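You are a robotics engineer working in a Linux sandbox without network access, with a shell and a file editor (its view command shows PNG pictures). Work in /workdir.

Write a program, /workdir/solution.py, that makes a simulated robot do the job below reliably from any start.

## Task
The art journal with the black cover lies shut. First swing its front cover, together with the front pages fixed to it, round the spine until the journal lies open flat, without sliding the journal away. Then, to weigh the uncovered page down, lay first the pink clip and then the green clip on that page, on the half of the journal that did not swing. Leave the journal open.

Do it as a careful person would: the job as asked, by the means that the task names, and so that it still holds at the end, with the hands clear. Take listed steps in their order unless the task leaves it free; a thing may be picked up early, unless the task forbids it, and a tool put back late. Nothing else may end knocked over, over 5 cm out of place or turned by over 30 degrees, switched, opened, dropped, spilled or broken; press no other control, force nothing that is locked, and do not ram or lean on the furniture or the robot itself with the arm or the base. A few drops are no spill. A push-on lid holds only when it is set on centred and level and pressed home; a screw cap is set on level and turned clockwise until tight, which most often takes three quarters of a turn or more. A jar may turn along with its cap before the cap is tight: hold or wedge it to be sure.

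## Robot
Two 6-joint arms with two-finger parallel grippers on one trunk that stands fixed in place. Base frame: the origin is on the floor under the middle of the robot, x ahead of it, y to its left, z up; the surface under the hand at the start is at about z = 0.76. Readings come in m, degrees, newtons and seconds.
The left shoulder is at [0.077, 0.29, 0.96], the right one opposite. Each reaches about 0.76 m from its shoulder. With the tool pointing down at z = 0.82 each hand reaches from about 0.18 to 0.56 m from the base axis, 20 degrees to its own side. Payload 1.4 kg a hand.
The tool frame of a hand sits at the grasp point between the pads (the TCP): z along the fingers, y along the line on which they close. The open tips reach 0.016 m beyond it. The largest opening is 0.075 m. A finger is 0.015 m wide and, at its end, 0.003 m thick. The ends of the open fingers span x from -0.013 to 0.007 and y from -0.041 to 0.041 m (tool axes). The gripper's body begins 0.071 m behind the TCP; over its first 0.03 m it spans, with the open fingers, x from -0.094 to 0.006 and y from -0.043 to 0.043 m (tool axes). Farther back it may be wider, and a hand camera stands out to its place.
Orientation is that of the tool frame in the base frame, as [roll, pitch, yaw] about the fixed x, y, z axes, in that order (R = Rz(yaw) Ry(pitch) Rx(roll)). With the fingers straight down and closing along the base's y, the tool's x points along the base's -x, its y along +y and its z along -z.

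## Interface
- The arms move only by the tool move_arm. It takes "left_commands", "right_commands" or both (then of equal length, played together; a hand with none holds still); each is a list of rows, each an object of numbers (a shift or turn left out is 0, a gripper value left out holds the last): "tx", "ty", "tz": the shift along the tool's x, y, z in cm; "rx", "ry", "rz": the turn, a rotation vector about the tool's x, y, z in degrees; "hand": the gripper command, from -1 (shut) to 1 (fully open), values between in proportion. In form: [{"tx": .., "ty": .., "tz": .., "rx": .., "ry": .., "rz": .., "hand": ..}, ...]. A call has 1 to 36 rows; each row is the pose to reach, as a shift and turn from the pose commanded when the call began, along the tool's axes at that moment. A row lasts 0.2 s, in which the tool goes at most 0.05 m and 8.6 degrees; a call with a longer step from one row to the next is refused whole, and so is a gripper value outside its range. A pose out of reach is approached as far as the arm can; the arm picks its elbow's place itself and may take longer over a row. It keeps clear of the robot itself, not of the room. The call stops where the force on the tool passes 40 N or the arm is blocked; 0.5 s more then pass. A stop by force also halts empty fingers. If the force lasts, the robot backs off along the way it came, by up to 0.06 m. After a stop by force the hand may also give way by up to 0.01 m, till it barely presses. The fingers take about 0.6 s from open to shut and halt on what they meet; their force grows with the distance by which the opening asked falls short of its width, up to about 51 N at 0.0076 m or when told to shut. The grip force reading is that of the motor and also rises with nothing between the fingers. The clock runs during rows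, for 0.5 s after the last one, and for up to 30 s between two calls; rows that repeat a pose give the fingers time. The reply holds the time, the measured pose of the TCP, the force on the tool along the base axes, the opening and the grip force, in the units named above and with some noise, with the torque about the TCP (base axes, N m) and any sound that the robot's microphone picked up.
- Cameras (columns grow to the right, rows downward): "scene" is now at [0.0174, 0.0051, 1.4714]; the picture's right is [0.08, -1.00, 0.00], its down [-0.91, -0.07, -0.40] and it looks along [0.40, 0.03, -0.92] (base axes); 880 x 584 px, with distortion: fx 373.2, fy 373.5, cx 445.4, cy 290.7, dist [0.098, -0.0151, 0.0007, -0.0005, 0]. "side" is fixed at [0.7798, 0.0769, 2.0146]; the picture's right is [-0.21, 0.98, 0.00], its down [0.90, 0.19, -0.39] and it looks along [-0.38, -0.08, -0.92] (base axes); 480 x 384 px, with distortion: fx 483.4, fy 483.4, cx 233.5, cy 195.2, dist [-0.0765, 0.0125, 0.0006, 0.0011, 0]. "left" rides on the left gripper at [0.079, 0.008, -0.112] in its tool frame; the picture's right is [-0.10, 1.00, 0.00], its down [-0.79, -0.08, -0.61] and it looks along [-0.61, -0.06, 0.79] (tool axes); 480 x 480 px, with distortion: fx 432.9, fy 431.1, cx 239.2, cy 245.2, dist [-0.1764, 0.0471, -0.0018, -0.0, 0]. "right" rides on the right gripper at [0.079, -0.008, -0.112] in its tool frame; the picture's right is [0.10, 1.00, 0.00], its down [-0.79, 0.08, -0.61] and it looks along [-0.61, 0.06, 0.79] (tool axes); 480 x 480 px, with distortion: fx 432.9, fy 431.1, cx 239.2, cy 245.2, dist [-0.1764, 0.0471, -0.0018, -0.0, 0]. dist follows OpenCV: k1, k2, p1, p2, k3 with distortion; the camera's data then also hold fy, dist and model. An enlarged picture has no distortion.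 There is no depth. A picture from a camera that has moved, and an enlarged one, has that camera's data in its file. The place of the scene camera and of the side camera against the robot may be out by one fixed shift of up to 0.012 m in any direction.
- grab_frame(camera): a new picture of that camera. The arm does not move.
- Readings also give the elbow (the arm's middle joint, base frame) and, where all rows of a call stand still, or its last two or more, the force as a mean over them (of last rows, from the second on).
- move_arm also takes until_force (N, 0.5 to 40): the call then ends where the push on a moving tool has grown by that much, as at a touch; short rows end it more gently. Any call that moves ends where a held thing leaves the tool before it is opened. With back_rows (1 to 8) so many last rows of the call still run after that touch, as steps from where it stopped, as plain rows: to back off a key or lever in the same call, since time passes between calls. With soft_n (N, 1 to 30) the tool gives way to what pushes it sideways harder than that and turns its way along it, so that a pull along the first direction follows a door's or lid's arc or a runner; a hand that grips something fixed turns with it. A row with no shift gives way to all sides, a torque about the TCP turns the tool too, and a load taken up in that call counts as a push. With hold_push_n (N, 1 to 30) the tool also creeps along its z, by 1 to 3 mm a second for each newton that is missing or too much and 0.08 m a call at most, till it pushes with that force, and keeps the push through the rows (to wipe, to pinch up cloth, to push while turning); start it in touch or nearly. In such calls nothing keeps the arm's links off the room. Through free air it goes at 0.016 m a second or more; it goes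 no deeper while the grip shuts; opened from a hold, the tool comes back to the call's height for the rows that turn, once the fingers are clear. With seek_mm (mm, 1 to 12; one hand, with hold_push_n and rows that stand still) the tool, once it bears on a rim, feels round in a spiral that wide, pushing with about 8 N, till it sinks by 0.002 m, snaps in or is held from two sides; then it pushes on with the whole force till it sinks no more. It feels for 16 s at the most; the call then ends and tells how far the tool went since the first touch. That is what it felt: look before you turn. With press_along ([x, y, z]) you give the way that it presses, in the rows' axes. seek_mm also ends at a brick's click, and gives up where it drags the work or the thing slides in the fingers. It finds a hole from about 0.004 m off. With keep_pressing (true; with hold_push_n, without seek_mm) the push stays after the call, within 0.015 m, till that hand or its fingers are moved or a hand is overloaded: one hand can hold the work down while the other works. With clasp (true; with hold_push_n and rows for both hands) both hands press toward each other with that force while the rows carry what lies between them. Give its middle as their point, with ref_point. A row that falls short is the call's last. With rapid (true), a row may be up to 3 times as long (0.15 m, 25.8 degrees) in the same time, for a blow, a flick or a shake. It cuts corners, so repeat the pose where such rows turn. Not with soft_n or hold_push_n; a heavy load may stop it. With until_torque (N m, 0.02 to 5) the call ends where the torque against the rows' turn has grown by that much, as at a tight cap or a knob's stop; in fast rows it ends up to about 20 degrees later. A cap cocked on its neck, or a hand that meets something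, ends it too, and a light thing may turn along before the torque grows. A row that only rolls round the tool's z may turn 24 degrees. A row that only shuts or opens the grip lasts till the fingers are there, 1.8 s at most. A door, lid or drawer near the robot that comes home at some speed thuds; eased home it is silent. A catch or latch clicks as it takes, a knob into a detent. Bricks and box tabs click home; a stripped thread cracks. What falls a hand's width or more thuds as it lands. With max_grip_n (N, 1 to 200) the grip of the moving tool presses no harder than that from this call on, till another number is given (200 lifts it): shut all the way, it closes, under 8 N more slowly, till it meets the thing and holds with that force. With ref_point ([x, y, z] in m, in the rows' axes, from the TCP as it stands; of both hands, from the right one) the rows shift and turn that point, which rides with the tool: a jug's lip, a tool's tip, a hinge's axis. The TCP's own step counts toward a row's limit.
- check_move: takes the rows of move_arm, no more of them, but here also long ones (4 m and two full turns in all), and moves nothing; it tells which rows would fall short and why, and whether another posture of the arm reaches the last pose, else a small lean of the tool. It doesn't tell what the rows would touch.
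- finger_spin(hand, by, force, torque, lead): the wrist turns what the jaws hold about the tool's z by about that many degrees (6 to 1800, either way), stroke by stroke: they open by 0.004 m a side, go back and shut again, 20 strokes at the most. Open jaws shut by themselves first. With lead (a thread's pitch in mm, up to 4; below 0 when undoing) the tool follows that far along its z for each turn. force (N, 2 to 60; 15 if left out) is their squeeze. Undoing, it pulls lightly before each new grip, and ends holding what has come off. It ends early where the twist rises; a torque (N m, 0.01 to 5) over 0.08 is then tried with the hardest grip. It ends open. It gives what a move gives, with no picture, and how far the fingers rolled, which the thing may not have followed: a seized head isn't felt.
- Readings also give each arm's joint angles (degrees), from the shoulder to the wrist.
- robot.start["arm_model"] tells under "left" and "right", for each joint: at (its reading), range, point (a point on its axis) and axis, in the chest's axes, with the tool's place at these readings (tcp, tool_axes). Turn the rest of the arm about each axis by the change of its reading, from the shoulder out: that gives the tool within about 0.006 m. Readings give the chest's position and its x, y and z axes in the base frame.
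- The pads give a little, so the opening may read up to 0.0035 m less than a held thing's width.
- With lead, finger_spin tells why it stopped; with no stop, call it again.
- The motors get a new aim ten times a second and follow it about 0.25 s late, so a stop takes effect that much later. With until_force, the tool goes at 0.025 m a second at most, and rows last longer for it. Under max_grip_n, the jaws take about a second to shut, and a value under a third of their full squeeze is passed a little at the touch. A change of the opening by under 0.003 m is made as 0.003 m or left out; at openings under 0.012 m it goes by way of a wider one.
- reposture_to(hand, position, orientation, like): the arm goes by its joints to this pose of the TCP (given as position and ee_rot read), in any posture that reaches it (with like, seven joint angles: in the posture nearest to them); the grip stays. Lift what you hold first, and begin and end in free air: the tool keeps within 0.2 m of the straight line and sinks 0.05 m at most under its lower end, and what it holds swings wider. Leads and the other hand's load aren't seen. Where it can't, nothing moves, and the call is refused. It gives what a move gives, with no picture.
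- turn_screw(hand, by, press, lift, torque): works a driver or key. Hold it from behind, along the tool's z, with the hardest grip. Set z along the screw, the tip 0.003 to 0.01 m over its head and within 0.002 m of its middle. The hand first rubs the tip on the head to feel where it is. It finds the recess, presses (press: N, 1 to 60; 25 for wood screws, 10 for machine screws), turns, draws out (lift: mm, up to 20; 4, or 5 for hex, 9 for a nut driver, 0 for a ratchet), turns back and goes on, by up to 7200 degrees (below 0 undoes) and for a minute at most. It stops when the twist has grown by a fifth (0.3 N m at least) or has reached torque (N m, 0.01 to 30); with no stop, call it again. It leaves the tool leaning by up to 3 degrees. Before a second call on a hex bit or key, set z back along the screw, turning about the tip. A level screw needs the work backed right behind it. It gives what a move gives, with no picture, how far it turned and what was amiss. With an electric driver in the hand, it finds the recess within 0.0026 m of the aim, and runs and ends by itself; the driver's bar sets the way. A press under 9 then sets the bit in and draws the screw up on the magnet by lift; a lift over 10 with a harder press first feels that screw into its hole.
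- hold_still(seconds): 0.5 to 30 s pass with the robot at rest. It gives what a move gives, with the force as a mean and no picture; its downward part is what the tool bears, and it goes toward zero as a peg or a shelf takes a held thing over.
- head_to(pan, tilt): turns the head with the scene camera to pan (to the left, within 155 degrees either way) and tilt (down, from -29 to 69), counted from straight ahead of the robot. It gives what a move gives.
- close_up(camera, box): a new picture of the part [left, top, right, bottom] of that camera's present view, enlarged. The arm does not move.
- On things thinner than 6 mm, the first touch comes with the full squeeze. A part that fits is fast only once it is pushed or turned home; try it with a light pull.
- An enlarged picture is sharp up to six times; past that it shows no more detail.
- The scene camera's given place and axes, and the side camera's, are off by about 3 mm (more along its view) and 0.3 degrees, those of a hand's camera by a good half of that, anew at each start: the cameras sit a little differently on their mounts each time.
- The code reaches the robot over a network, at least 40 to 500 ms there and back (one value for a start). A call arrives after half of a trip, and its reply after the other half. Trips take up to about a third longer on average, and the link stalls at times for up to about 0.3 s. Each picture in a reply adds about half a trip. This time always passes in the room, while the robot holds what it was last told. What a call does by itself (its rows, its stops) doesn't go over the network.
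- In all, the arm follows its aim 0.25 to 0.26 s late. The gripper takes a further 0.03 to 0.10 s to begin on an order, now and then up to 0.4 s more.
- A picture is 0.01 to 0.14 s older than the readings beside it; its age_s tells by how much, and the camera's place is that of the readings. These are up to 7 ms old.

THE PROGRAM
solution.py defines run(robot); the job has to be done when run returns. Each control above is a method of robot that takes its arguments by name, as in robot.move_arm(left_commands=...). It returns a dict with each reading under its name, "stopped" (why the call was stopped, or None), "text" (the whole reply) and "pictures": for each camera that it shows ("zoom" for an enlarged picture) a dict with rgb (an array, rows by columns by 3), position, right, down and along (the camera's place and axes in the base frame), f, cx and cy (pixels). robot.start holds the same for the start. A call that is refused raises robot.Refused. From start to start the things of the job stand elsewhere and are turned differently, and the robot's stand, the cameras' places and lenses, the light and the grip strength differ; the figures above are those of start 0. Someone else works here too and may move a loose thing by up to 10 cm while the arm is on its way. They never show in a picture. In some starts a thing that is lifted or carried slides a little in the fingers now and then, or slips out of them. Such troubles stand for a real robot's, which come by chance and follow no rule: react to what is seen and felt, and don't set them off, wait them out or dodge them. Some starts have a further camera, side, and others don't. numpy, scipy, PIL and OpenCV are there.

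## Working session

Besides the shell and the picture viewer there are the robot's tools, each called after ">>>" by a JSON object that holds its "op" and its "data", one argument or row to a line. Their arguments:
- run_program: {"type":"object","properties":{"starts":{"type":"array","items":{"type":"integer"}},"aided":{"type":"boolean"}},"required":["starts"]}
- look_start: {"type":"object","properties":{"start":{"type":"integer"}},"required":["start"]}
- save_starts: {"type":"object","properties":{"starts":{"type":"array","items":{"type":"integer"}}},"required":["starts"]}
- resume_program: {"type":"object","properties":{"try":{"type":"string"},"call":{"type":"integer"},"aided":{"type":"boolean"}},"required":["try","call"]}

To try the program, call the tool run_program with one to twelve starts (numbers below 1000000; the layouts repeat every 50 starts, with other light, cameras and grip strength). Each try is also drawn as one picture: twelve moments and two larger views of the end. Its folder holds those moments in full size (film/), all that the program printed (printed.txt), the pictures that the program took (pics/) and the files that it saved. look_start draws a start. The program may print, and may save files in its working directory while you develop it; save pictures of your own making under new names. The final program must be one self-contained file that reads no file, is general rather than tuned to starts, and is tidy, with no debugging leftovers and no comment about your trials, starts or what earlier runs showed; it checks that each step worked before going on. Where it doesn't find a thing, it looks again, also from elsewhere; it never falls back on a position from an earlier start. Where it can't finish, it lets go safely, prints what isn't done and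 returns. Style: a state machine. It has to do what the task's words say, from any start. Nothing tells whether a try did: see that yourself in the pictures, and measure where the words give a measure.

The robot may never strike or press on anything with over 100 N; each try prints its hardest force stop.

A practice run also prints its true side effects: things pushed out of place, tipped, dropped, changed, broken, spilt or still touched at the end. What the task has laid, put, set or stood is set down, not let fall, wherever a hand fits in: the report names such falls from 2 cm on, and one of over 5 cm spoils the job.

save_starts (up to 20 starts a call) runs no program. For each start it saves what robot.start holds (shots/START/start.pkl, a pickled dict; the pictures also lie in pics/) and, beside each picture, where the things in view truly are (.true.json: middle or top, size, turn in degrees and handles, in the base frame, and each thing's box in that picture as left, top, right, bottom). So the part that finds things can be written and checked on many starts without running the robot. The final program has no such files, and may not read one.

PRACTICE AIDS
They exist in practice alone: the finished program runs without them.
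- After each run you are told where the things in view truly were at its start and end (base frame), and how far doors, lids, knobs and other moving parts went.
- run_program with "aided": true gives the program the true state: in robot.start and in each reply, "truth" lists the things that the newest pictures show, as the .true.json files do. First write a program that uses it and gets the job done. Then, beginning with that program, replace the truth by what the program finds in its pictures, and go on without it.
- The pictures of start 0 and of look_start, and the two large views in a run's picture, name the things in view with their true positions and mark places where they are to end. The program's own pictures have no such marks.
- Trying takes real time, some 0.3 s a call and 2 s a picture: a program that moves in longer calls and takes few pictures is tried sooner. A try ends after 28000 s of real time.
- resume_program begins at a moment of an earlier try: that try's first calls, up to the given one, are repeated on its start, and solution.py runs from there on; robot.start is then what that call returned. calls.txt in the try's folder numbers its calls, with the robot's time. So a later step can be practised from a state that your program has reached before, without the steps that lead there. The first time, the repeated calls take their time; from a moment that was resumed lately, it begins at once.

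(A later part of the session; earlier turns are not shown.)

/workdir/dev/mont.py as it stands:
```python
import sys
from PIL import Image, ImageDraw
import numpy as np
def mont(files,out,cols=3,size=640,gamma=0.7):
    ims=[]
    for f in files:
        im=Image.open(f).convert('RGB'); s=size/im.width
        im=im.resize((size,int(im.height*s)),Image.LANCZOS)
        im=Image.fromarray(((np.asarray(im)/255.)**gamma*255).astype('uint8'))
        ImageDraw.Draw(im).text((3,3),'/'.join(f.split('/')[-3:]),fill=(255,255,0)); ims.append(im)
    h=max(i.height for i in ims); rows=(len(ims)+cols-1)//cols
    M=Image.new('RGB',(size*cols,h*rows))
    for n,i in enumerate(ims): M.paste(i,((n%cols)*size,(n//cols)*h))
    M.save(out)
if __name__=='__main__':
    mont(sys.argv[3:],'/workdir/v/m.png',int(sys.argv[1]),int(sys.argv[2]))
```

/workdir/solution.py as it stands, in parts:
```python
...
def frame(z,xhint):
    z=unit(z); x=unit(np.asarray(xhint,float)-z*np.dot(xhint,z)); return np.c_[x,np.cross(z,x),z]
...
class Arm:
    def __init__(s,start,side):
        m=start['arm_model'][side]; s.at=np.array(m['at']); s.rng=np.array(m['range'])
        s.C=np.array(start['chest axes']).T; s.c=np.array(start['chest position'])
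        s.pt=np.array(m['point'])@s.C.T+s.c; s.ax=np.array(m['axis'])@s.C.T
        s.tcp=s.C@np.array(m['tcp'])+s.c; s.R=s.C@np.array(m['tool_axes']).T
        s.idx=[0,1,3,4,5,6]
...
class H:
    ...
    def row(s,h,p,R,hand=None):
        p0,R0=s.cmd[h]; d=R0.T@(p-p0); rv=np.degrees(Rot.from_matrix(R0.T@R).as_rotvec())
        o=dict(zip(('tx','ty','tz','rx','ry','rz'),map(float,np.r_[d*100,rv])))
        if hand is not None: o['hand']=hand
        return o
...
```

```bash
mkdir -p /workdir/src; cd /workdir; cat > src/a_geom.py <<'E'
"""Open the art journal, then weigh its uncovered page down with the pink and the green clip.

The right hand lifts the cover by its index tab, the left hand takes it between loosely
open fingers and lowers it on the far side, and the right hand lays the clips on the page.
The journal's known outline also serves to find the true place of each hand.
All lengths are in metres; angles are in degrees unless a name says otherwise.
"""
import cv2
import numpy as np
from scipy.optimize import least_squares, minimize
from scipy.spatial.transform import Rotation

UP = np.array([0.0, 0.0, 1.0])
DESK_Z = 0.76
WORK_AREA = ((0.14, 0.86), (-0.42, 0.32))

# The journal's frame: origin in the middle of the hinge, x to the fore edge,
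# y from the tail to the head, z up.
HINGE_Z = 0.7735
COVER_X = (0.003, 0.1351)
HALF_LENGTH = 0.108
COVER_TOP = 0.0055
TAB_END = 0.1568
TAB_Y = (-0.0198, -0.0034)
TAB_Z = 0.0036
TAB_MIDDLE = np.array([0.1465, np.mean(TAB_Y), TAB_Z])
FLAT_OPEN = 183.0

# The gripper, in the tool's frame.
FULL_OPENING = 0.075
TIP_X, TIP_Z = 0.003, 0.016


class Trouble(Exception):
    """A step could not be carried out."""


# ---------------------------------------------------------------- geometry

def unit(vector):
    vector = np.asarray(vector, float)
    return vector / np.linalg.norm(vector)


def turn(rotvec_rad):
    return cv2.Rodrigues(np.asarray(rotvec_rad, float))[0]


def turn_about(axis, degrees):
    return turn(unit(axis) * np.radians(degrees))


def rotvec_of(matrix):
    return Rotation.from_matrix(matrix).as_rotvec()


def level(degrees):
    """The level unit vector with this heading."""
    return np.array([np.cos(np.radians(degrees)), np.sin(np.radians(degrees)), 0.0])


def heading_of(vector):
    return np.degrees(np.arctan2(vector[1], vector[0]))


def tool_axes(heading, lean, roll=0.0):
    """Fingers leaning from straight down towards a heading, then rolled about themselves."""
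    down = np.diag([-1.0, 1.0, -1.0])
    return turn_about(UP, heading) @ turn_about([0, 1, 0], -lean) @ down @ turn_about(UP, roll)


class Pose:
    def __init__(self, p, R):
        self.p, self.R = np.asarray(p, float), np.asarray(R, float)

    @staticmethod
    def placing(own_point, point, R):
        """The pose with axes R that has its own_point at point."""
        return Pose(np.asarray(point) - R @ np.asarray(own_point), R)

    def __call__(self, points):
        return np.asarray(points, float) @ self.R.T + self.p

    def __matmul__(self, other):
        return Pose(self(other.p), self.R @ other.R)

    @property
    def heading(self):
        return heading_of(self.R[:, 0])

    def inverse(self):
        return Pose(-self.R.T @ self.p, self.R.T)

    def shifted(self, shift):
        return Pose(self.p + shift, self.R)

    def towards(self, other, share):
        return Pose(self.p + (other.p - self.p) * share,
                    turn(rotvec_of(other.R @ self.R.T) * share) @ self.R)

    def steps_to(self, other, stride, swing):
        """How many steps of at most this length and angle lead to the other pose."""
        angle = np.degrees(np.linalg.norm(rotvec_of(other.R @ self.R.T)))
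        return int(max(1, np.ceil(np.linalg.norm(other.p - self.p) / stride), np.ceil(angle / swing)))


def cover_pose(journal, angle):
    """The frame of the front cover when it has swung by this angle."""
    return journal @ Pose(np.zeros(3), turn_about([0, -1, 0], angle))

E
cat > src/b_arm.py <<'E'

# ---------------------------------------------------------------- arms

class Chain:
    """Kinematics of one arm, over its six moving joints."""
    MOVING = [0, 1, 3, 4, 5, 6]
    LEAST_ELBOW_BEND = 22.0

    def __init__(self, start, side):
        model = start["arm_model"][side]
        chest = Pose(start["chest position"], np.array(start["chest axes"]).T)
        self.home = np.array(model["at"])[self.MOVING]
        self.low, self.high = np.array(model["range"], float)[self.MOVING].T
        self.low[2] = max(self.low[2], self.LEAST_ELBOW_BEND)
        self.points = chest(np.array(model["point"])[self.MOVING])
        self.axes = [unit(chest.R @ axis) for axis in np.array(model["axis"])[self.MOVING]]
        axes = Rotation.from_matrix(np.array(model["tool_axes"]).T).as_matrix()
        self.tool = chest @ Pose(model["tcp"], axes)

    def forward(self, joints):
        """The tool's pose and its Jacobian (per radian)."""
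        link, points, axes = Pose(np.zeros(3), np.eye(3)), [], []
        for point, axis, change in zip(self.points, self.axes, np.radians(joints - self.home)):
            points.append(link(point))
            axes.append(link.R @ axis)
            link = link @ Pose.placing(point, point, turn(axis * change))
        tool = link @ self.tool
        return tool, np.vstack([np.cross(axes, tool.p - np.array(points)).T, np.transpose(axes)])

    def solve(self, pose, near):
        """Joint angles for a pose, regardless of their ranges, or None."""
        joints, weight = np.array(near, float), np.array([1, 1, 1, 0.2, 0.2, 0.2])
        for _ in range(40):
            tool, jacobian = self.forward(joints)
            error = weight * np.r_[pose.p - tool.p, rotvec_of(pose.R @ tool.R.T)]
            if np.linalg.norm(error) < 5e-5:
                return joints
            jacobian = jacobian * weight[:, None]
            step = np.degrees(jacobian.T @ np.linalg.solve(jacobian @ jacobian.T + 2e-5 * np.eye(6), error))
            joints += step * min(1.0, 25.0 / np.abs(step).max())
            joints = np.clip(joints, self.low - 10, self.high + 10)
        return None

    def slack(self, joints):
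        """The least distance of a joint from the end of its range."""
        return min((joints - self.low).min(), (self.high - joints).min())


class Hand:
    """One arm. Poses going in and out are true ones; the joints' zero errors are allowed for."""
    STRIDE, SWING = 0.04, 7.0
    ROWS_A_CALL = 36

    def __init__(self, robot, side):
        self.robot, self.side = robot, side
        self.chain = Chain(robot.start, side)
        self.base = self.chain.points[0]
        self.errors = np.zeros(9)  # six joint zeros (radians) and the base's shift
        self.doubt = np.diag(np.r_[[0.02] * 3, [0.045] * 3, 0.007, 0.007, 0.003] ** 2)
        self.opening = FULL_OPENING
        self.take_readings(robot.start)
        self.aim = self.joints.copy()
        self.mount = self.read.inverse() @ Camera(robot.start["pictures"][side]).pose

    def take_readings(self, reply):
        axes = Rotation.from_euler("xyz", reply[self.side + "_ee_rot"], degrees=True).as_matrix()
        self.read = Pose(reply[self.side + "_position"], axes)
        self.width = reply[self.side + "_width"]
        self.joints = np.array(reply[self.side + "_joint angles"])[Chain.MOVING]
        exact = self.chain.solve(self.read, self.joints)
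        if exact is not None:
            self.joints = exact

    def pose_at(self, joints):
        return self.chain.forward(joints + np.degrees(self.errors[:6]))[0].shifted(self.errors[6:])

    @property
    def pose(self):
        return self.pose_at(self.joints)

    def bearing(self, point):
        return heading_of(point - self.base)

    def joints_for(self, pose, near=None, slack=1.0):
        """Joint readings at which the tool truly has this pose, or None if it is out of reach."""
        joints = self.chain.solve(pose.shifted(-self.errors[6:]), self.chain.home if near is None else near)
        if joints is None:
            return None
        joints = joints - np.degrees(self.errors[:6])
        return joints if self.chain.slack(joints) >= slack else None

    def reaches(self, *poses, slack=3.0):
        return all(self.joints_for(pose, slack=slack) is not None for pose in poses)

    def learn(self, seen, thing):
        """Correct the joints' zeros from where this hand's camera sees a thing of known pose."""
        believed = self.pose
        measured = thing @ seen.inverse() @ believed
        jacobian = self.chain.forward(self.joints)[1]
        effect = np.hstack([jacobian, np.vstack([np.eye(3), np.zeros((3, 3))])])
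        noise = np.diag(np.r_[[0.0015] * 3, [0.006] * 3] ** 2)
        gain = self.doubt @ effect.T @ np.linalg.inv(effect @ self.doubt @ effect.T + noise)
        self.errors += gain @ np.r_[measured.p - believed.p, rotvec_of(measured.R @ believed.R.T)]
        self.doubt = (np.eye(9) - gain @ effect) @ self.doubt

    def look(self):
        """A picture from the hand's camera, with its true pose and the hand masked out."""
        camera = Camera(self.robot.grab_frame(camera=self.side)["pictures"][self.side])
        joints = self.chain.solve(camera.pose @ self.mount.inverse(), self.joints)
        if joints is not None:
            self.joints = joints
        camera.pose = self.pose @ self.mount
        for part in gripper_parts(self.width):
            outline = cv2.convexHull(camera.project(self.pose(part)).astype(np.int32))
            cv2.fillConvexPoly(camera.hidden, outline, 1)
        return camera

    def play(self, path, opening=None, **options):
        """Run through joint positions, one a row."""
        if opening is not None:
            self.opening = opening
        grip = float(np.clip(2 * self.opening / FULL_OPENING - 1, -1, 1))
        for first in range(0, len(path), self.ROWS_A_CALL):
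            part, rows = path[first:first + self.ROWS_A_CALL], []
            origin = self.chain.forward(self.aim)[0].inverse()
            for joints in part:
                step = origin @ self.chain.forward(joints)[0]
                numbers = np.r_[step.p * 100, np.degrees(rotvec_of(step.R))].tolist()
                rows.append(dict(zip(("tx", "ty", "tz", "rx", "ry", "rz"), numbers), hand=grip))
            try:
                reply = self.robot.move_arm(**{self.side + "_commands": rows}, **options)
            except self.robot.Refused as refusal:
                raise Trouble(f"a move of the {self.side} arm was refused: {refusal}") from refusal
            self.take_readings(reply)
            self.aim = part[-1]
            astray = self.chain.forward(self.aim)[0].steps_to(self.read, 0.02, 5.0) > 1
            if reply["stopped"] or astray:
                self.aim = self.joints.copy()
                raise Trouble(f"the {self.side} arm stopped: {reply['stopped'] or 'it fell short'}")

    def between(self, start, goal, pace):
        """Rows from one joint position to another."""
        count = 1
        while True:
            path = list(np.linspace(start, goal, count + 1))
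            poses = [self.chain.forward(joints)[0] for joints in path]
            if all(a.steps_to(b, self.STRIDE * pace, self.SWING * pace) == 1 for a, b in zip(poses, poses[1:])):
                return path[1:]
            count += 1 + count // 6

    def travel(self, pose, opening=None, pace=1.0):
        """Go through free air by the joints."""
        goal = self.joints_for(pose)
        if goal is None:
            raise Trouble(f"the {self.side} arm cannot reach {np.round(pose.p, 3)}")
        self.play(self.between(self.aim, goal, pace), opening)

    def follow(self, poses, stride=0.02, opening=None):
        """Go in straight lines through the poses."""
        path, joints, last = [], self.aim, self.pose_at(self.aim)
        for pose in poses:
            count = last.steps_to(pose, stride, self.SWING * 0.8)
            for step in range(1, count + 1):
                joints = self.joints_for(last.towards(pose, step / count), joints, slack=-1.0)
                if joints is None:
                    raise Trouble(f"the {self.side} arm cannot reach {np.round(pose.p, 3)}")
                path.append(joints)
            last = pose
        self.play(path, opening)

    def settle(self, pose, within=0.0015, tries=3):
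        """Make up for the joints' friction by aiming beyond the pose."""
        goal = self.joints_for(pose, self.joints, slack=-1.0)
        for _ in range(tries):
            if goal is None or np.linalg.norm(self.pose.p - pose.p) < within:
                return
            beyond = np.clip(self.aim - self.joints + 0.9 * (goal - self.joints), -2.0, 2.0)
            self.play([self.joints + beyond])

    def set_opening(self, opening, **options):
        self.play([self.aim] * 3, opening, **options)


def gripper_parts(width):
    """Convex point sets, in the tool's frame, that enclose the fingers and the rail behind them."""
    finger = np.array([(0.010, -0.002, 0.019), (-0.004, -0.003, 0.019), (0.010, 0.006, 0.019),
                       (0.012, 0.031, -0.05), (0.012, 0.031, -0.065), (0.012, -0.002, -0.065),
                       (-0.085, -0.003, -0.07)]) + [0, width / 2, 0]
    rail = np.array([(0.01, y, z) for y in np.linspace(-0.06, 0.06, 5) for z in (-0.059, -0.1)])
    return finger, finger * [1, -1, 1], rail

E
cat > src/c_see.py <<'E'

# ---------------------------------------------------------------- pictures

class Camera:
    def __init__(self, picture):
        axes = np.column_stack([picture["right"], picture["down"], picture["along"]])
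        self.pose = Pose(picture["position"], Rotation.from_matrix(axes).as_matrix())
        self.matrix = np.array([[picture["f"], 0, picture["cx"]],
                                [0, picture.get("fy", picture["f"]), picture["cy"]], [0, 0, 1.0]])
        self.distortion = np.array(picture.get("dist", np.zeros(5)), float)
        self.rgb = cv2.GaussianBlur(np.asarray(picture["rgb"], np.float32), (0, 0), 0.8)
        self.size = np.array(self.rgb.shape[1::-1])
        self.hidden = np.zeros(self.rgb.shape[:2], np.uint8)

    def project(self, points):
        local = (np.reshape(points, (-1, 3)) - self.pose.p) @ self.pose.R
        x, y = np.clip(local[:, :2] / np.maximum(local[:, 2:], 1e-3), -2, 2).T
        k1, k2, p1, p2, k3 = self.distortion
        r2 = x * x + y * y
        bend = 1 + r2 * (k1 + r2 * (k2 + r2 * k3))
        bent = np.column_stack([x * bend + 2 * p1 * x * y + p2 * (r2 + 2 * x * x),
                                y * bend + 2 * p2 * x * y + p1 * (r2 + 2 * y * y)])
        return bent * np.diag(self.matrix)[:2] + self.matrix[:2, 2]

    def rays(self, pixels):
        flat = cv2.undistortPoints(np.reshape(pixels, (-1, 1, 2)).astype(float), self.matrix, self.distortion)
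        return np.column_stack([flat[:, 0], np.ones(len(flat))]) @ self.pose.R.T

    def at_height(self, pixels, z):
        rays = self.rays(pixels)
        return self.pose.p + rays * ((z - self.pose.p[2]) / np.minimum(rays[:, 2:], -1e-3))

    def pixel_size(self, point):
        """The width that a pixel covers at this point's distance."""
        return (point - self.pose.p) @ self.pose.R[:, 2] / self.matrix[0, 0]

    def shows(self, pixels):
        inside = ((pixels > 2) & (pixels < self.size - 3)).all(-1)
        return inside & (sample(self.hidden, pixels) == 0)

    def teal(self):
        return (self.rgb[..., 1:].min(2) - self.rgb[..., 0]) / (self.rgb.mean(2) + 15)


def sample(image, pixels):
    grid = np.reshape(pixels, (1, -1, 2)).astype(np.float32)
    values = cv2.remap(image, grid, None, cv2.INTER_LINEAR, borderMode=cv2.BORDER_REPLICATE)
    return values.reshape(np.shape(pixels)[:-1] + image.shape[2:])


def blobs(mask, least):
    """The pixels (column, row) of each connected patch of a mask."""
    count, labels, stats, _ = cv2.connectedComponentsWithStats(mask.astype(np.uint8))
    return [np.argwhere(labels == n)[:, ::-1] for n in range(1, count) if stats[n, cv2.CC_STAT_AREA] >= least]


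def tab_spots(camera):
    """The middle pixels of the teal patches that might be the tab."""
    return [patch.mean(0) for patch in blobs((camera.teal() > 0.12) & (camera.hidden == 0), 15)]


# ---------------------------------------------------------------- the journal

class Outline:
    """Points on the edges of the front cover and its tab, in the cover's frame."""

    def __init__(self):
        (spine, fore), half, top = COVER_X, HALF_LENGTH, COVER_TOP
        edges = [((spine, 0.008 - half, top), (spine, half - 0.008, top), (-1, 0, 0), 20),
                 ((fore, 0.016 - half, top), (fore, half - 0.016, top), (1, 0, 0), 20),
                 ((spine + 0.008, -half, top), (fore - 0.016, -half, top), (0, -1, 0), 14),
                 ((spine + 0.012, half, top), (fore - 0.03, half, top), (0, 1, 0), 10),
                 ((TAB_END, TAB_Y[0] + 0.002, TAB_Z), (TAB_END, TAB_Y[1] - 0.002, TAB_Z), (1, 0, 0), 6),
                 ((TAB_END - 0.013, TAB_Y[0], TAB_Z), (TAB_END - 0.002, TAB_Y[0], TAB_Z), (0, -1, 0), 5),
                 ((TAB_END - 0.013, TAB_Y[1], TAB_Z), (TAB_END - 0.002, TAB_Y[1], TAB_Z), (0, 1, 0), 5)]
        counts = [edge[3] for edge in edges]
        self.points = np.vstack([np.linspace(a, b, count) for a, b, _, count in edges])
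        self.outward = np.repeat([edge[2] for edge in edges], counts, axis=0).astype(float)
        self.edge = np.repeat(np.arange(len(edges)), counts)
        self.on_tab = self.edge >= 4

    def find_edges(self, camera, teal, pose, reach):
        """Scan outward across each edge; gives point numbers, found pixels and the edges' normals."""
        pixels = camera.project(pose(self.points))
        along = camera.project(pose(self.points + 1e-3 * np.cross(UP, self.outward))) - pixels
        along /= np.linalg.norm(along, axis=1, keepdims=True)
        normals = along[:, ::-1] * [1, -1]
        scales = (normals * (camera.project(pose(self.points + 1e-3 * self.outward)) - pixels)).sum(1) * 1e3
        normals *= np.sign(scales)[:, None]
        numbers, found = [], []
        for n, on_tab in enumerate(self.on_tab):
            span = np.clip(abs(scales[n]) * (min(reach, 0.006) if on_tab else reach), 4, 80) + 3
            line = pixels[n] + np.arange(-span, span, 0.5)[:, None] * normals[n]
            shown = camera.shows(line)
            if shown.sum() < 10:
                continue
            band = line[:, None] + np.arange(-2, 3)[:, None] * along[n]
            colours, first = sample(camera.rgb, band).mean(1), int(np.argmax(shown))
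            if on_tab:
                tint = sample(teal, band).mean(1)
                first = int(np.argmax(tint[:len(tint) // 2]))
                beyond = (tint < tint[first] / 2) & (tint[first] > 0.1)
            else:
                cover = colours[first:first + 6].mean(0)
                grey = np.ptp(cover) < 0.35 * cover.mean()
                beyond = grey & (np.linalg.norm(colours - cover, axis=1) > 0.3 * cover.mean() + 4)
            if not beyond[first:].any():
                continue
            slope = np.linalg.norm(np.gradient(colours, axis=0), axis=1)
            near = max(0, first + int(np.argmax(beyond[first:])) - 3)
            peak = near + int(np.argmax(slope[near:near + 7]))
            if 3 <= peak < len(line) - 3 and shown[peak - 3:peak + 3].all():
                weights = slope[peak - 2:peak + 3] - slope[peak - 2:peak + 3].min() + 1e-6
                numbers.append(n)
                found.append(weights @ line[peak - 2:peak + 3] / weights.sum())
        return np.array(numbers, int), np.reshape(found, (-1, 2)), normals[numbers]

    def fit(self, camera, guess, doubt, reach):
        """The cover's pose near a guess, or None. doubt: how far it may shift, tip (rad) and turn (rad)."""
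        teal, change = camera.teal(), np.zeros(6)
        stiffness = 0.5 / np.array([doubt[0]] * 3 + [doubt[1]] * 2 + [doubt[2]])

        def changed(change):
            return Pose.placing(TAB_MIDDLE, guess(TAB_MIDDLE) + change[:3], turn(change[3:]) @ guess.R)

        def misses(change):
            across = ((camera.project(changed(change)(self.points[numbers])) - found) * normals).sum(1)
            return np.r_[across, change * stiffness]

        for reach in (reach, 0.6 * reach, min(0.6 * reach, 0.006), 0.003, 0.002):
            numbers, found, normals = self.find_edges(camera, teal, changed(change), reach)
            if len(numbers) < 15:
                return None
            result = least_squares(misses, change, loss="soft_l1" if reach > 0.01 else "cauchy",
                                   f_scale=max(0.7, 150 * reach), x_scale=[1e-3] * 3 + [1e-2] * 3)
            change = result.x
        good = np.bincount(self.edge[numbers[np.abs(result.fun[:-6]) < 1.2]], minlength=7)
        if good[:2].min() < 5 or good[4:].sum() < 6 or good.sum() < 0.7 * len(numbers):
            return None
        return changed(change)


OUTLINE = Outline()


def guess_journal(camera):
    """Poses of a shut journal, best first: a dark, even, grey rectangle next to a teal tab."""
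    grid = np.array([(x, y, COVER_TOP) for x in np.linspace(0.01, 0.128, 8) for y in np.linspace(-0.1, 0.1, 11)])
    rim = (OUTLINE.points + 0.006 * OUTLINE.outward)[~OUTLINE.on_tab]
    guesses = []
    for spot in tab_spots(camera):
        tab = camera.at_height(spot, HINGE_Z + TAB_Z)[0]
        options = []
        for heading in range(0, 360, 3):
            pose = Pose.placing(TAB_MIDDLE, tab, turn_about(UP, heading))
            inside = sample(camera.rgb, camera.project(pose(grid)))
            cover = np.median(inside, axis=0)
            scale = cover.mean() + 10
            uneven = np.minimum(np.linalg.norm(inside - cover, axis=1) / scale, 1).mean()
            around = sample(camera.rgb, camera.project(pose(rim))) - cover
            contrast = np.minimum(np.linalg.norm(around, axis=1) / scale, 0.8).mean()
            options.append((contrast - 2 * uneven - np.ptp(cover) / scale, pose))
        guesses.append(max(options, key=lambda option: option[0]))
    return [pose for score, pose in sorted(guesses, key=lambda guess: -guess[0]) if score > -0.3]


def sight_journal(camera, expected, doubt, reach):
    """The shut journal's pose in a hand's picture, starting from the tab nearest to its expected place."""
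    tab = expected(TAB_MIDDLE)
    pixel = camera.project(tab)[0]
    for spot in sorted(tab_spots(camera), key=lambda spot: np.linalg.norm(spot - pixel))[:2]:
        swing = turn(np.cross(unit(tab - camera.pose.p), unit(camera.rays(spot)[0])))
        swung = Pose.placing(camera.pose.p, camera.pose.p, swing) @ expected
        for guess in (swung, expected.shifted(swung(TAB_MIDDLE) - tab)):
            pose = OUTLINE.fit(camera, guess, doubt, reach)
            if pose is not None:
                return pose
    return None

E
cat > src/dev_open.py <<'E'

def hook_pose(journal, angle, depth, roll, slope=40.0):
    R = tool_axes(journal.heading + 180, 90 - slope, roll)
    tip = np.array([TIP_X, -np.sign(R[2, 1]) * FULL_OPENING / 2, TIP_Z])
    edge = cover_pose(journal, angle)([TAB_END, TAB_MIDDLE[1], TAB_Z])
    return Pose.placing(tip, edge + depth * R[:, 2], R)

def fork_pose(journal, angle, radius=0.11, depth=0.025):
    R = tool_axes(journal.heading + 90, 60, FORK * (angle - 90))
    return Pose.placing([0, 0, TIP_Z - depth], cover_pose(journal, angle)([radius, -HALF_LENGTH, 0.003]) + UP * 0.007 * abs(np.cos(np.radians(angle))), R)
FORK = -1

def view_pose(hand, target, heading, lean, dist):
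    R = tool_axes(heading, lean)
    return Pose.placing(hand.mount.p + unit([-0.36, 0, 0.93]) * dist, target, R)

def job(robot):
    left, right = Hand(robot, 'left'), Hand(robot, 'right')
    def park(h):
        hd = 25 if h.side == 'left' else -25
        h.travel(Pose(np.r_[h.base[:2], 1.0] + 0.26 * level(hd), tool_axes(hd, 5)))
    park(left); park(right)
    robot.head_to(pan=-5, tilt=58)
    full = Camera(robot.grab_frame(camera='scene')['pictures']['scene'])
    def zoom(points):
        px = full.project(points); box = np.r_[np.maximum(px.min(0), 0), np.minimum(px.max(0), full.size - 1)]
        return Camera(robot.close_up(camera='scene', box=[int(b) for b in box])['pictures']['zoom'])
    area = [(x, y, DESK_Z) for x in WORK_AREA[0] for y in WORK_AREA[1]]
    cam = zoom(area)
    g = guess_journal(cam)[0]
    cam = zoom(g([(x, y, 0) for x in (-0.03, 0.19) for y in (-0.14, 0.14)]))
    J = OUTLINE.fit(cam, g, (0.02, 0.01, 0.1), 0.015)
    print('J', J.p, J.heading, np.degrees(J.R[2, :2]))
    J = J.shifted(UP * (HINGE_Z - J.p[2]))
    mid = J([0.07, 0, 0])
    for h, hd in ((left, J.heading + 90), (right, J.heading + 180)):
        for lean in (20, 25, 30, 35, 40):
            v = view_pose(h, mid, hd, lean, 0.34)
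            if h.reaches(v): break
        h.travel(v)
        seen = sight_journal(h.look(), J, (0.03, 0.1, 0.1), 0.02)
        h.learn(seen, J); print(h.side, lean, np.degrees(h.errors[:6]).round(1), (h.errors[6:] * 1000).round(1))
    left.travel(fork_pose(J, 40).shifted(-0.09 * J.R[:, 1] + 0.04 * UP))
    roll = -90
    ready = hook_pose(J, 0, 0.014, roll).shifted(J.R @ [0.02, 0, 0.06])
    right.travel(ready)
    def relook(J):
        seen = sight_journal(right.look(), J, (0.01, 0.01, 0.02), 0.008)
        if seen is None: print('not seen'); return J
        print('relook', ((J.inverse() @ seen)(TAB_MIDDLE) - TAB_MIDDLE).round(4) * 1000, np.degrees(rotvec_of(J.R.T @ seen.R)).round(1))
        return seen
    def tip(J): print('tip', (J.inverse()(right.pose([TIP_X, -np.sign(right.pose.R[2, 1]) * FULL_OPENING / 2, TIP_Z])) * 1000).round(1))
    J1 = relook(J)
    pre = hook_pose(J1, 0, 0.014, roll).shifted(J1.R @ [0.02, 0, -0.001])
    right.follow([pre]); tip(J1); right.settle(pre); tip(J1)
    J2 = relook(J1); tip(J2)
    hook = hook_pose(J2, 0, 0.014, roll).shifted(-0.002 * UP)
    right.follow([hook], 0.005); tip(J2); right.settle(hook); tip(J2)
    tip(relook(J2))
    right.follow([hook_pose(J2, a, 0.014, roll) for a in (5, 10, 15, 20)], 0.006); tip(J2); right.look()
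    right.follow([hook_pose(J2, a, d, roll) for a, d in ((25, 0.016), (30, 0.018), (35, 0.018), (40, 0.018))], 0.01); tip(J2); right.look(); left.look()
    zoom(area)
    f = fork_pose(J, 40)
    left.follow([f.shifted(-0.06 * J.R[:, 1]), f]); left.look()
    left.set_opening(0.034); left.look()
    right.follow([right.pose.shifted(-0.06 * right.pose.R[:, 2])]); left.look()
    park(right)
    left.follow([fork_pose(J, a) for a in range(45, 121, 5)]); left.look()
    left.follow([fork_pose(J, a) for a in range(125, 166, 5)]); left.look()
    end = fork_pose(J, 170)
    low = min(end([TIP_X, s * 0.02, TIP_Z])[2] for s in (-1, 1)); print('low', low)
    end = end.shifted(UP * (DESK_Z + 0.004 - low))
    left.follow([end], 0.006); left.look()
    left.follow([end.shifted(-0.045 * J.R[:, 1])], 0.005); left.look()
    left.follow([end.shifted(-0.06 * J.R[:, 1] + 0.1 * UP)])
    park(left)
    zoom(area); zoom(J([(x, y, 0) for x in (-0.19, 0.17) for y in (-0.14, 0.14)]))
E
cat > src/z_dev.py <<'E'

import pickle, traceback
class Spy:
    def __init__(s, robot):
        s.r = robot; s.start = robot.start; s.Refused = robot.Refused; s.log = [('start', {}, robot.start)]; s.n = 0; s.old = {}
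    def __getattr__(s, name):
        def call(**kw):
            r = getattr(s.r, name)(**kw); s.n += 1; s.log.append((name, kw, r))
            if r.get('stopped'): print('  #', s.n, 'STOP', r['stopped'])
            if 'sound' in r['text'] or 'heard' in r['text']: print('  #', s.n, [l for l in r['text'].split('\n') if 'sound' in l or 'heard' in l])
            if r.get('pictures'):
                for t in r.get('truth', []):
                    if t['name'] in ('journal front pages', 'written journal page', 'blank journal page'): v = (t['now'], t['pivot']) if 'front' in t['name'] else t['now']
                    elif t['name'] in ('pink clip', 'green clip'): v = (t['centre'], t['yaw'], t['tilt'])
                    else: continue
                    if s.old.get(t['name']) != v: print('  #', s.n, t['name'], v); s.old[t['name']] = v
            return r
        return call
_job = globals().get('job') or run
def run(robot):
    spy = Spy(robot)
    try: _job(spy)
    except Exception: print(traceback.format_exc())
    pickle.dump(spy.log, open('log.pkl', 'wb'))
E
cat src/a_geom.py src/b_arm.py src/c_see.py src/dev_open.py src/z_dev.py > solution.py
cat > dev/t8.py <<'E'
import sys,os; os.chdir('/workdir'); sys.path.insert(0,'/workdir')
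from solution import *
import time
np.set_printoptions(precision=3,suppress=True,linewidth=200)
for st in (0,1):
    L=pickle.load(open(f'runs/005_start{st}/log.pkl','rb'))
    t=time.time(); g=guess_journal(Camera(L[3]['pictures']['zoom'])); print([(a.p,a.heading) for a in g],time.time()-t)
    J=OUTLINE.fit(Camera(L[2]['pictures']['zoom']),g[0],(0.02,0.01,0.1),0.015); print(J.p,J.heading,np.degrees(J.R[2,:2]),time.time()-t)
    class R: start=L[0]
    l,r=Hand(R,'left'),Hand(R,'right')
    for a in (40,90,170):
        f=fork_pose(J,a); print(a,l.joints_for(f),f.R[:,1]@cover_pose(J,a).R[:,2], f.R[:,0]@cover_pose(J,a).R[:,0])
    for roll in (90,-90): print([r.joints_for(hook_pose(J,a,0.014,roll)) for a in(0,40)],hook_pose(J,0,0.014,roll).R[:,0])
E
python3 dev/t8.py
```

```text
[(array([0.549, 0.083, 0.773]), np.float64(-131.99999999999997))] 0.21729516983032227
[0.557 0.079 0.766] -133.93495308872008 [-0.198  0.404] 0.30735349655151367
40 [ 30.105  19.742 146.572 -45.575  78.049 -57.027] 0.9190681183263842 -0.9434034274516685
90 [ 10.822  18.287 129.813 -23.515  61.76  -18.073] 0.999994030124505 -0.8624775156535477
170 [ -7.332  51.218 105.323 -23.833  47.499  48.048] 0.8667032977361147 -0.995768248041938
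[array([ 25.931,  38.658, 121.716, -28.593,  74.73 ,  76.752]), array([ 27.857,  28.823, 107.567,  -4.941,  76.169,  78.072])] [-0.72   0.694 -0.   ]
[array([ 40.238,  36.221, 127.806, -33.882,  85.559, -93.743]), array([ 40.905,  25.305, 113.451,  -8.642,  86.07 , -93.311])] [ 0.72  -0.694 -0.   ]
[(array([0.66 , 0.06 , 0.773]), np.float64(-135.0)), (array([ 1.038, -0.589,  0.774]), np.float64(144.0)), (array([ 0.98 , -0.215,  0.773]), np.float64(-102.00000000000003))] 0.1755683422088623
[0.659 0.061 0.774] -134.7681751977322 [-0.306  0.594] 0.2646214962005615
40 [ 24.283  31.945 121.007 -31.308  72.357 -60.579] 0.9179434706761231 -0.9428209199317437
90 [ 10.29   35.66   99.666 -10.323  60.644 -18.948] 0.9999857372204317 -0.8607786533874352
170 [-4.07  67.749 66.763 -3.259 49.312 50.238] 0.8650985771156753 -0.9956658134921916
[array([ 18.838,  49.627,  95.372, -11.869,  70.095,  72.303]), array([20.908, 44.901, 77.971,  9.769, 71.612, 73.794])] [-0.71   0.704 -0.   ]
[array([ 30.084,  44.445, 106.764, -20.209,  78.457, -99.877]), array([ 31.435,  38.121,  90.258,   2.449,  79.479, -98.974])] [ 0.71  -0.704 -0.   ]
```

>>> {"op": "run_program", "data": {
  "starts": [0],
  "aided": true
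}}

```text
start 0: the program ran to its end; ended at 56 s after 46 calls; force stops 0; side effects: none; picture: runs/006_start0/film.png
truly, at the start (base frame, m): journal front pages middle [0.508, 0.035, 0.777], turned to -0.0 degrees (shut 0.0, open 183.0); pink clip middle [0.316, -0.235, 0.768], turned 152.0 degrees; art journal middle [0.51, 0.033, 0.767], turned -134.0 degrees; green clip middle [0.298, -0.018, 0.768], turned -119.0 degrees; pink clip jaw middle [0.313, -0.234, 0.778], turned to -0.0 degrees (shut 0.0, open 34.0); green clip jaw middle [0.296, -0.02, 0.778], turned to -0.0 degrees (shut 0.0, open 34.0); pen cap middle [0.401, -0.28, 0.769], turned -175.0 degrees; ballpoint pen middle [0.469, -0.272, 0.768], turned -175.0 degrees; written journal page middle [0.509, 0.036, 0.773], turned to -0.0 degrees (shut 0.0, open 181.0); blank journal page middle [0.509, 0.036, 0.773], turned to -0.0 degrees (shut 0.0, open 181.0); paint towel middle [0.439, -0.409, 0.774], its own corners [[0.47, -0.301, 0.766], [0.459, -0.304, 0.772], [0.449, -0.296, 0.776], [0.474, -0.307, 0.783]], 27% lying open; kraft art board middle [0.231, -0.45, 0.761], turned -42.0 degrees
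truly, at the end (base frame, m): journal front pages middle [0.608, 0.134, 0.768], turned to 182.1 degrees (shut 0.0, open 183.0); pink clip middle [0.316, -0.235, 0.768], turned 152.0 degrees; art journal middle [0.514, 0.035, 0.767], turned -134.0 degrees; green clip middle [0.298, -0.018, 0.768], turned -119.0 degrees; kraft art board middle [0.231, -0.45, 0.761], turned -42.0 degrees; paint towel middle [0.439, -0.409, 0.774], its own corners [[0.47, -0.301, 0.766], [0.459, -0.304, 0.772], [0.449, -0.296, 0.776], [0.474, -0.307, 0.783]], 27% lying open; pen cap middle [0.401, -0.28, 0.769], turned -175.0 degrees; pink clip jaw middle [0.313, -0.234, 0.778], turned to -0.0 degrees (shut 0.0, open 34.0); ballpoint pen middle [0.469, -0.272, 0.768], turned -175.0 degrees; heat tool switch middle [0.396, -0.662, 0.812], slid to 0.0 (shut 0.0, open 0.012); wooden stamp middle [0.131, -0.583, 0.773], turned -138.0 degrees; heat tool middle [0.371, -0.654, 0.784], turned 163.0 degrees; wooden stamp middle [0.184, -0.636, 0.773], turned -131.0 degrees; wooden stamp middle [0.117, -0.668, 0.773], turned -129.0 degrees; cling stamp middle [0.624, -0.418, 0.769], turned -135.0 degrees; wooden stamp middle [0.17, -0.721, 0.773], turned -143.0 degrees
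truly, parts that move: journal front pages turns from 0 (shut) to 183 (open) degrees: -0 at the start, -0 to 182.1 on the way, 182.1 at the end; pink clip jaw turns from 0 (shut) to 34 (open) degrees: -0 at the start, -0 to -0 on the way, -0 at the end; green clip jaw turns from 0 (shut) to 34 (open) degrees: -0 at the start, -0 to -0 on the way, -0 at the end; written journal page turns from 0 (shut) to 181 (open) degrees: -0 at the start, -0 to -0 on the way, -0 at the end; blank journal page turns from 0 (shut) to 181 (open) degrees: -0 at the start, -0 to -0 on the way, -0 at the end; stamp case lid turns from 0 (shut) to 175 (open) degrees: -0 at the start, -0 to -0 on the way, -0 at the end; heat tool switch slides from 0 (shut) to 12 (open) mm: 0 at the start, 0 to 0 on the way, 0 at the end
  # 4 journal front pages (-0.0, [0.556, 0.084, 0.774])
  # 4 pink clip ([0.316, -0.235, 0.768], 152.0, 0)
  # 4 green clip ([0.298, -0.018, 0.768], -119.0, 0)
J [0.5566865  0.07887191 0.76613423] -133.90688789646717 [-0.21859582  0.41189385]
  # 8 written journal page -0.0
  # 8 blank journal page -0.0
left 20 [-0.3  0.3 -0.3  3.4 -0.1 -0.4] [ 8.7 -1.8  1.5]
right 20 [-1.1  0.3  0.1  1.9 -0.7 -1.3] [ 7.1 -3.8  0.5]
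relook [-0.9  3.7  4.2] [ 0.7  0.1 -0.5]
tip [165.3 -12.2  -3.2]
tip [165.4 -11.7  -5.6]
relook [1.7 1.7 0.1] [-0.1 -0.1 -0.3]
tip [164.9 -15.7  -6. ]
tip [146.5 -12.1  -3.9]
tip [147.  -11.9  -9.3]
relook [-1.1 -0.4  0.5] [-0.1 -0.1  0.1]
tip [149.1 -13.7 -10.2]
tip [145.8 -11.9  32.1]
  # 23 journal front pages (11.7, [0.556, 0.084, 0.774])
tip [109.1 -10.6  80.5]
  # 25 journal front pages (34.3, [0.559, 0.087, 0.774])
  # 29 journal front pages (34.2, [0.559, 0.086, 0.774])
  # 33 journal front pages (33.4, [0.559, 0.086, 0.774])
  # 36 journal front pages (121.7, [0.561, 0.086, 0.774])
  # 38 journal front pages (168.8, [0.56, 0.086, 0.774])
low 0.7661703578993018
  # 40 journal front pages (176.2, [0.56, 0.086, 0.774])
  # 42 journal front pages (182.1, [0.56, 0.086, 0.774])
```

```bash
cd /workdir; python3 dev/mont.py 5 380 $(ls runs/006_start0/pics/*.png | grep -v 000_ | tail -n +4); python3 - <<'E'
import pickle
L=pickle.load(open('/workdir/runs/006_start0/log.pkl','rb'))
for n,(a,k,r) in enumerate(L):
    ex=[l for l in r['text'].split('\n') if not l.startswith(('left_','right_','chest','head','time','left j','right j'))]
    if ex and n<45: print(n,a,ex)
print(L[4][2].keys())
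E
```

```text
4 grab_frame ['taken']
5 close_up ['1.90 times; it has an f, cx and cy of its own']
6 close_up ['4.35 times; it has an f, cx and cy of its own']
8 grab_frame ['taken']
10 grab_frame ['taken']
13 grab_frame ['taken']
16 grab_frame ['taken']
21 grab_frame ['taken']
23 grab_frame ['taken']
25 grab_frame ['taken']
26 grab_frame ['taken']
27 close_up ['1.90 times; it has an f, cx and cy of its own']
29 grab_frame ['taken']
31 grab_frame ['taken']
33 grab_frame ['taken']
36 grab_frame ['taken']
38 grab_frame ['taken']
40 grab_frame ['taken']
42 grab_frame ['taken']
dict_keys(['stopped', 'text', 'taken', 'truth', 'pictures'])
```

View /workdir/v/m.png

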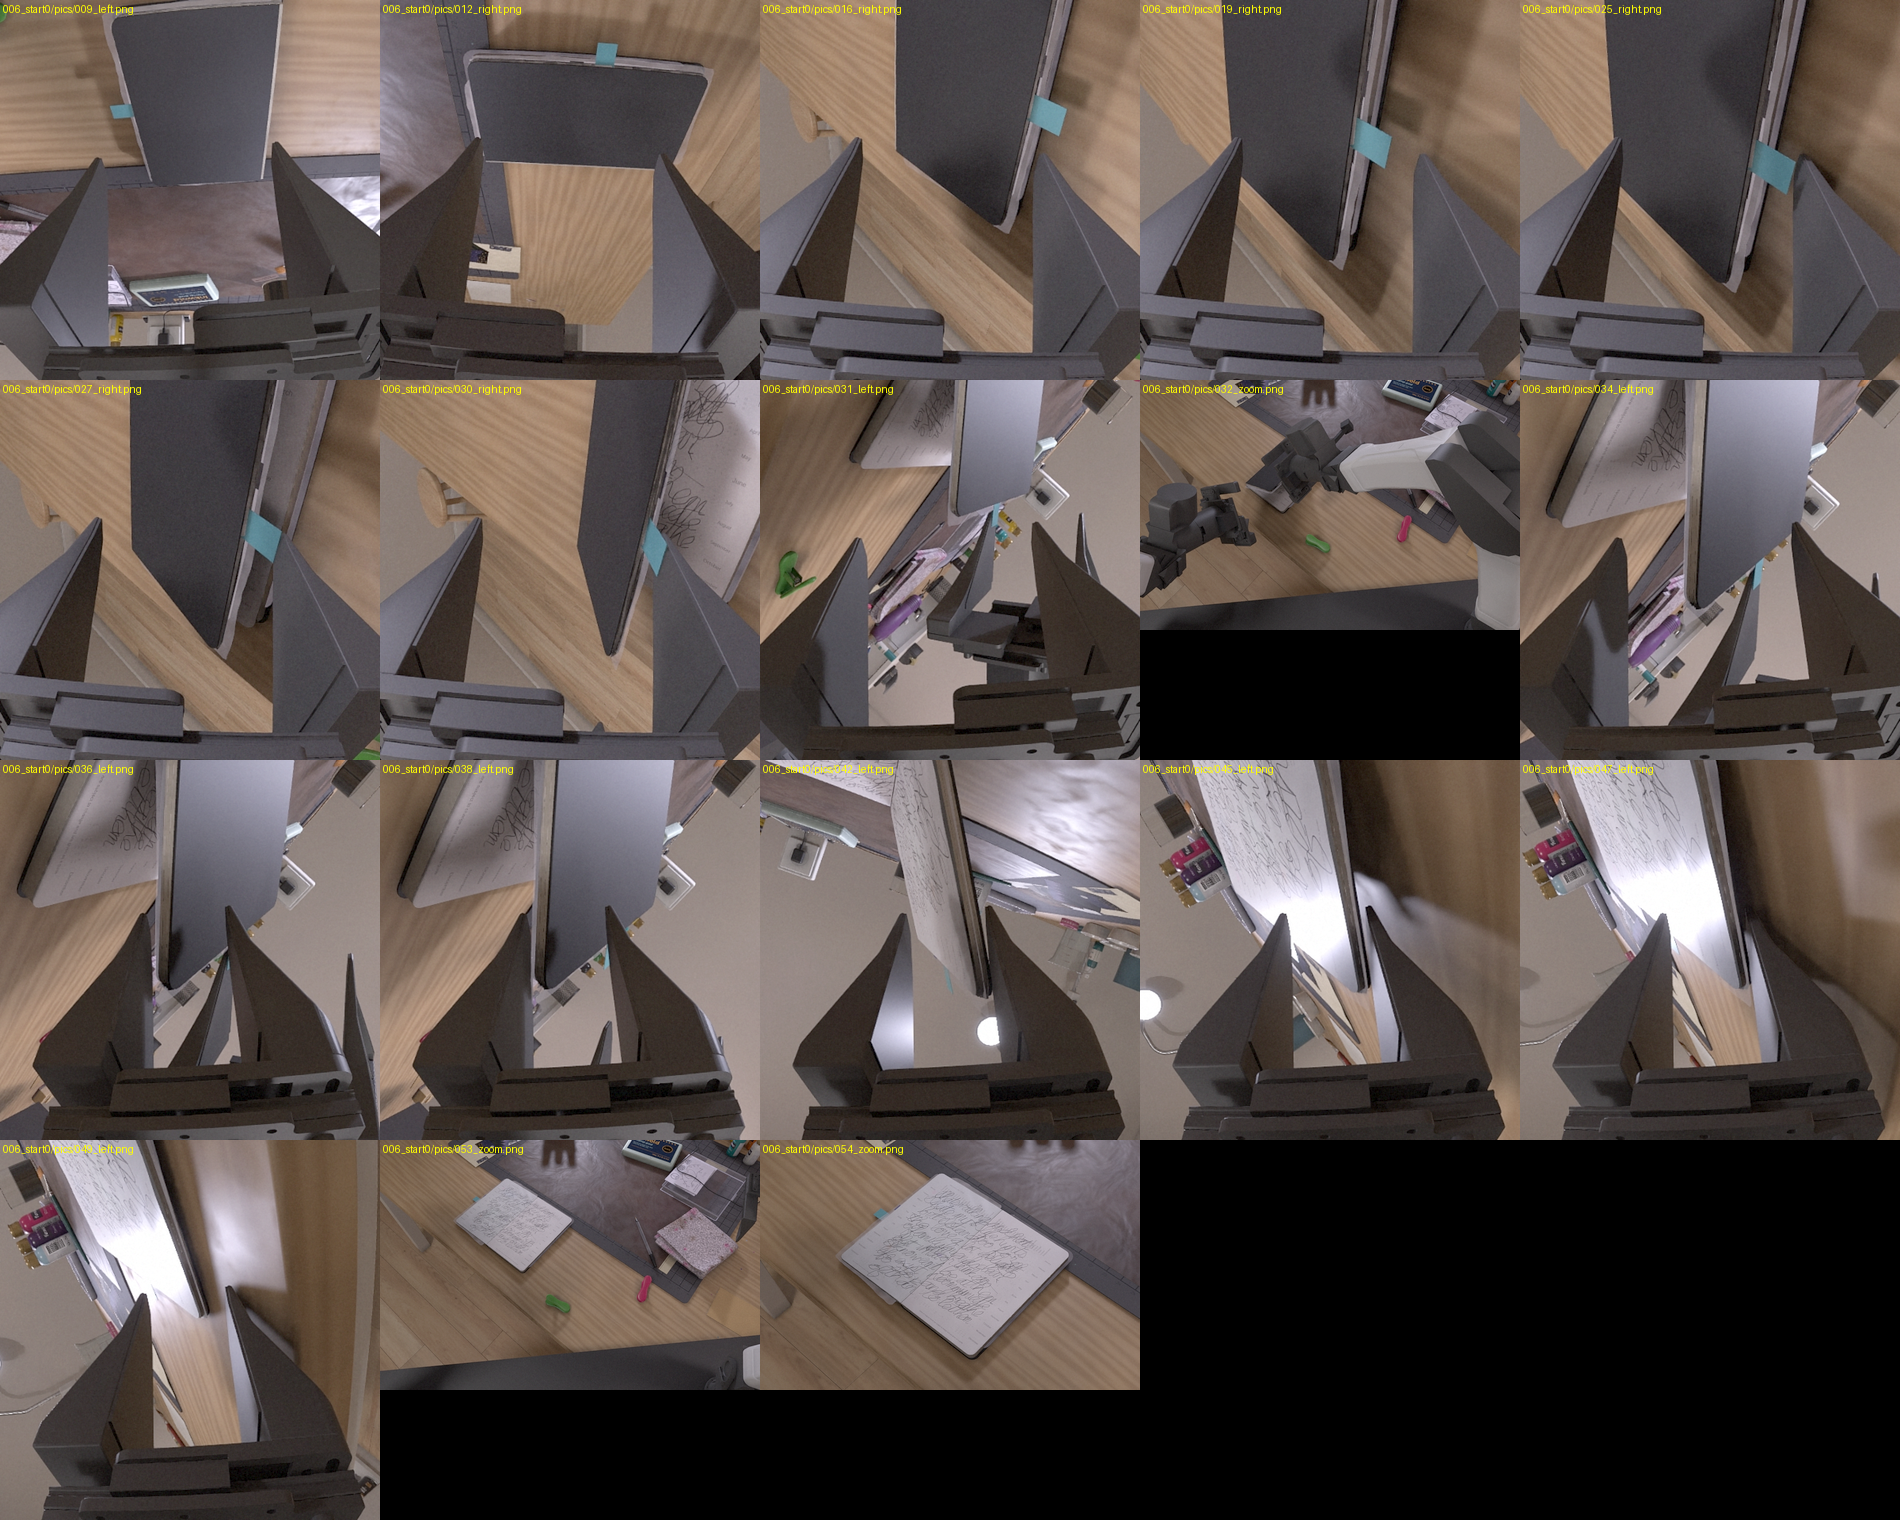

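```bash
cd /workdir; cat > src/dev_clip.py <<'E'

def view_pose(hand, target, heading, lean, dist, d=(-0.36, 0, 0.93)):
    R = tool_axes(heading, lean)
    return Pose.placing(hand.mount.p + unit(d) * dist, target, R)
def job(robot):
    left, right = Hand(robot, 'left'), Hand(robot, 'right')
    def park(h):
        hd = 25 if h.side == 'left' else -25
        h.travel(Pose(np.r_[h.base[:2], 1.0] + 0.26 * level(hd), tool_axes(hd, 5)))
    park(left)
    T = {t['name']: t for t in robot.start['truth']}
    J = Pose(T['journal front pages']['pivot'], turn_about(UP, T['art journal']['yaw']) @ turn_about([1,0,0], 0.9))
    for hd, lean in ((J.heading + 180, 20), (J.heading + 150, 30)):
        right.travel(view_pose(right, J([0.07, 0, 0]), hd, lean, 0.34))
        right.learn(sight_journal(right.look(), J, (0.03, 0.1, 0.1), 0.02), J)
    out = []
    for name in ('pink clip', 'green clip'):
        c = np.array(T[name]['centre']); yaw = T[name]['yaw']; b = right.bearing(c)
        for hd, lean, dist in ((b, -15, 0.22), (yaw + 90, 30, 0.2), (yaw - 90, 30, 0.2), (yaw, 25, 0.2), (yaw + 180, 25, 0.2), (b + 45, 10, 0.22)):
            v = view_pose(right, c, hd, lean, dist, (-0.4, 0, 0.92))
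            if not right.reaches(v): continue
            right.travel(right.pose.shifted(UP * 0.03)); right.travel(v)
            cam = right.look(); px = cam.project(c + UP * 0.005)[0]
            z = robot.close_up(camera='right', box=[int(x) for x in np.clip(np.r_[px - 90, px + 90], 0, 479)])['pictures']['zoom']
            out.append((name, T[name], z, cam.pose.p, cam.pose.R))
    pickle.dump(out, open('clips.pkl', 'wb'))
E
cat src/a_geom.py src/b_arm.py src/c_see.py src/dev_clip.py src/z_dev.py > solution.py
```

```text
(no output)
```

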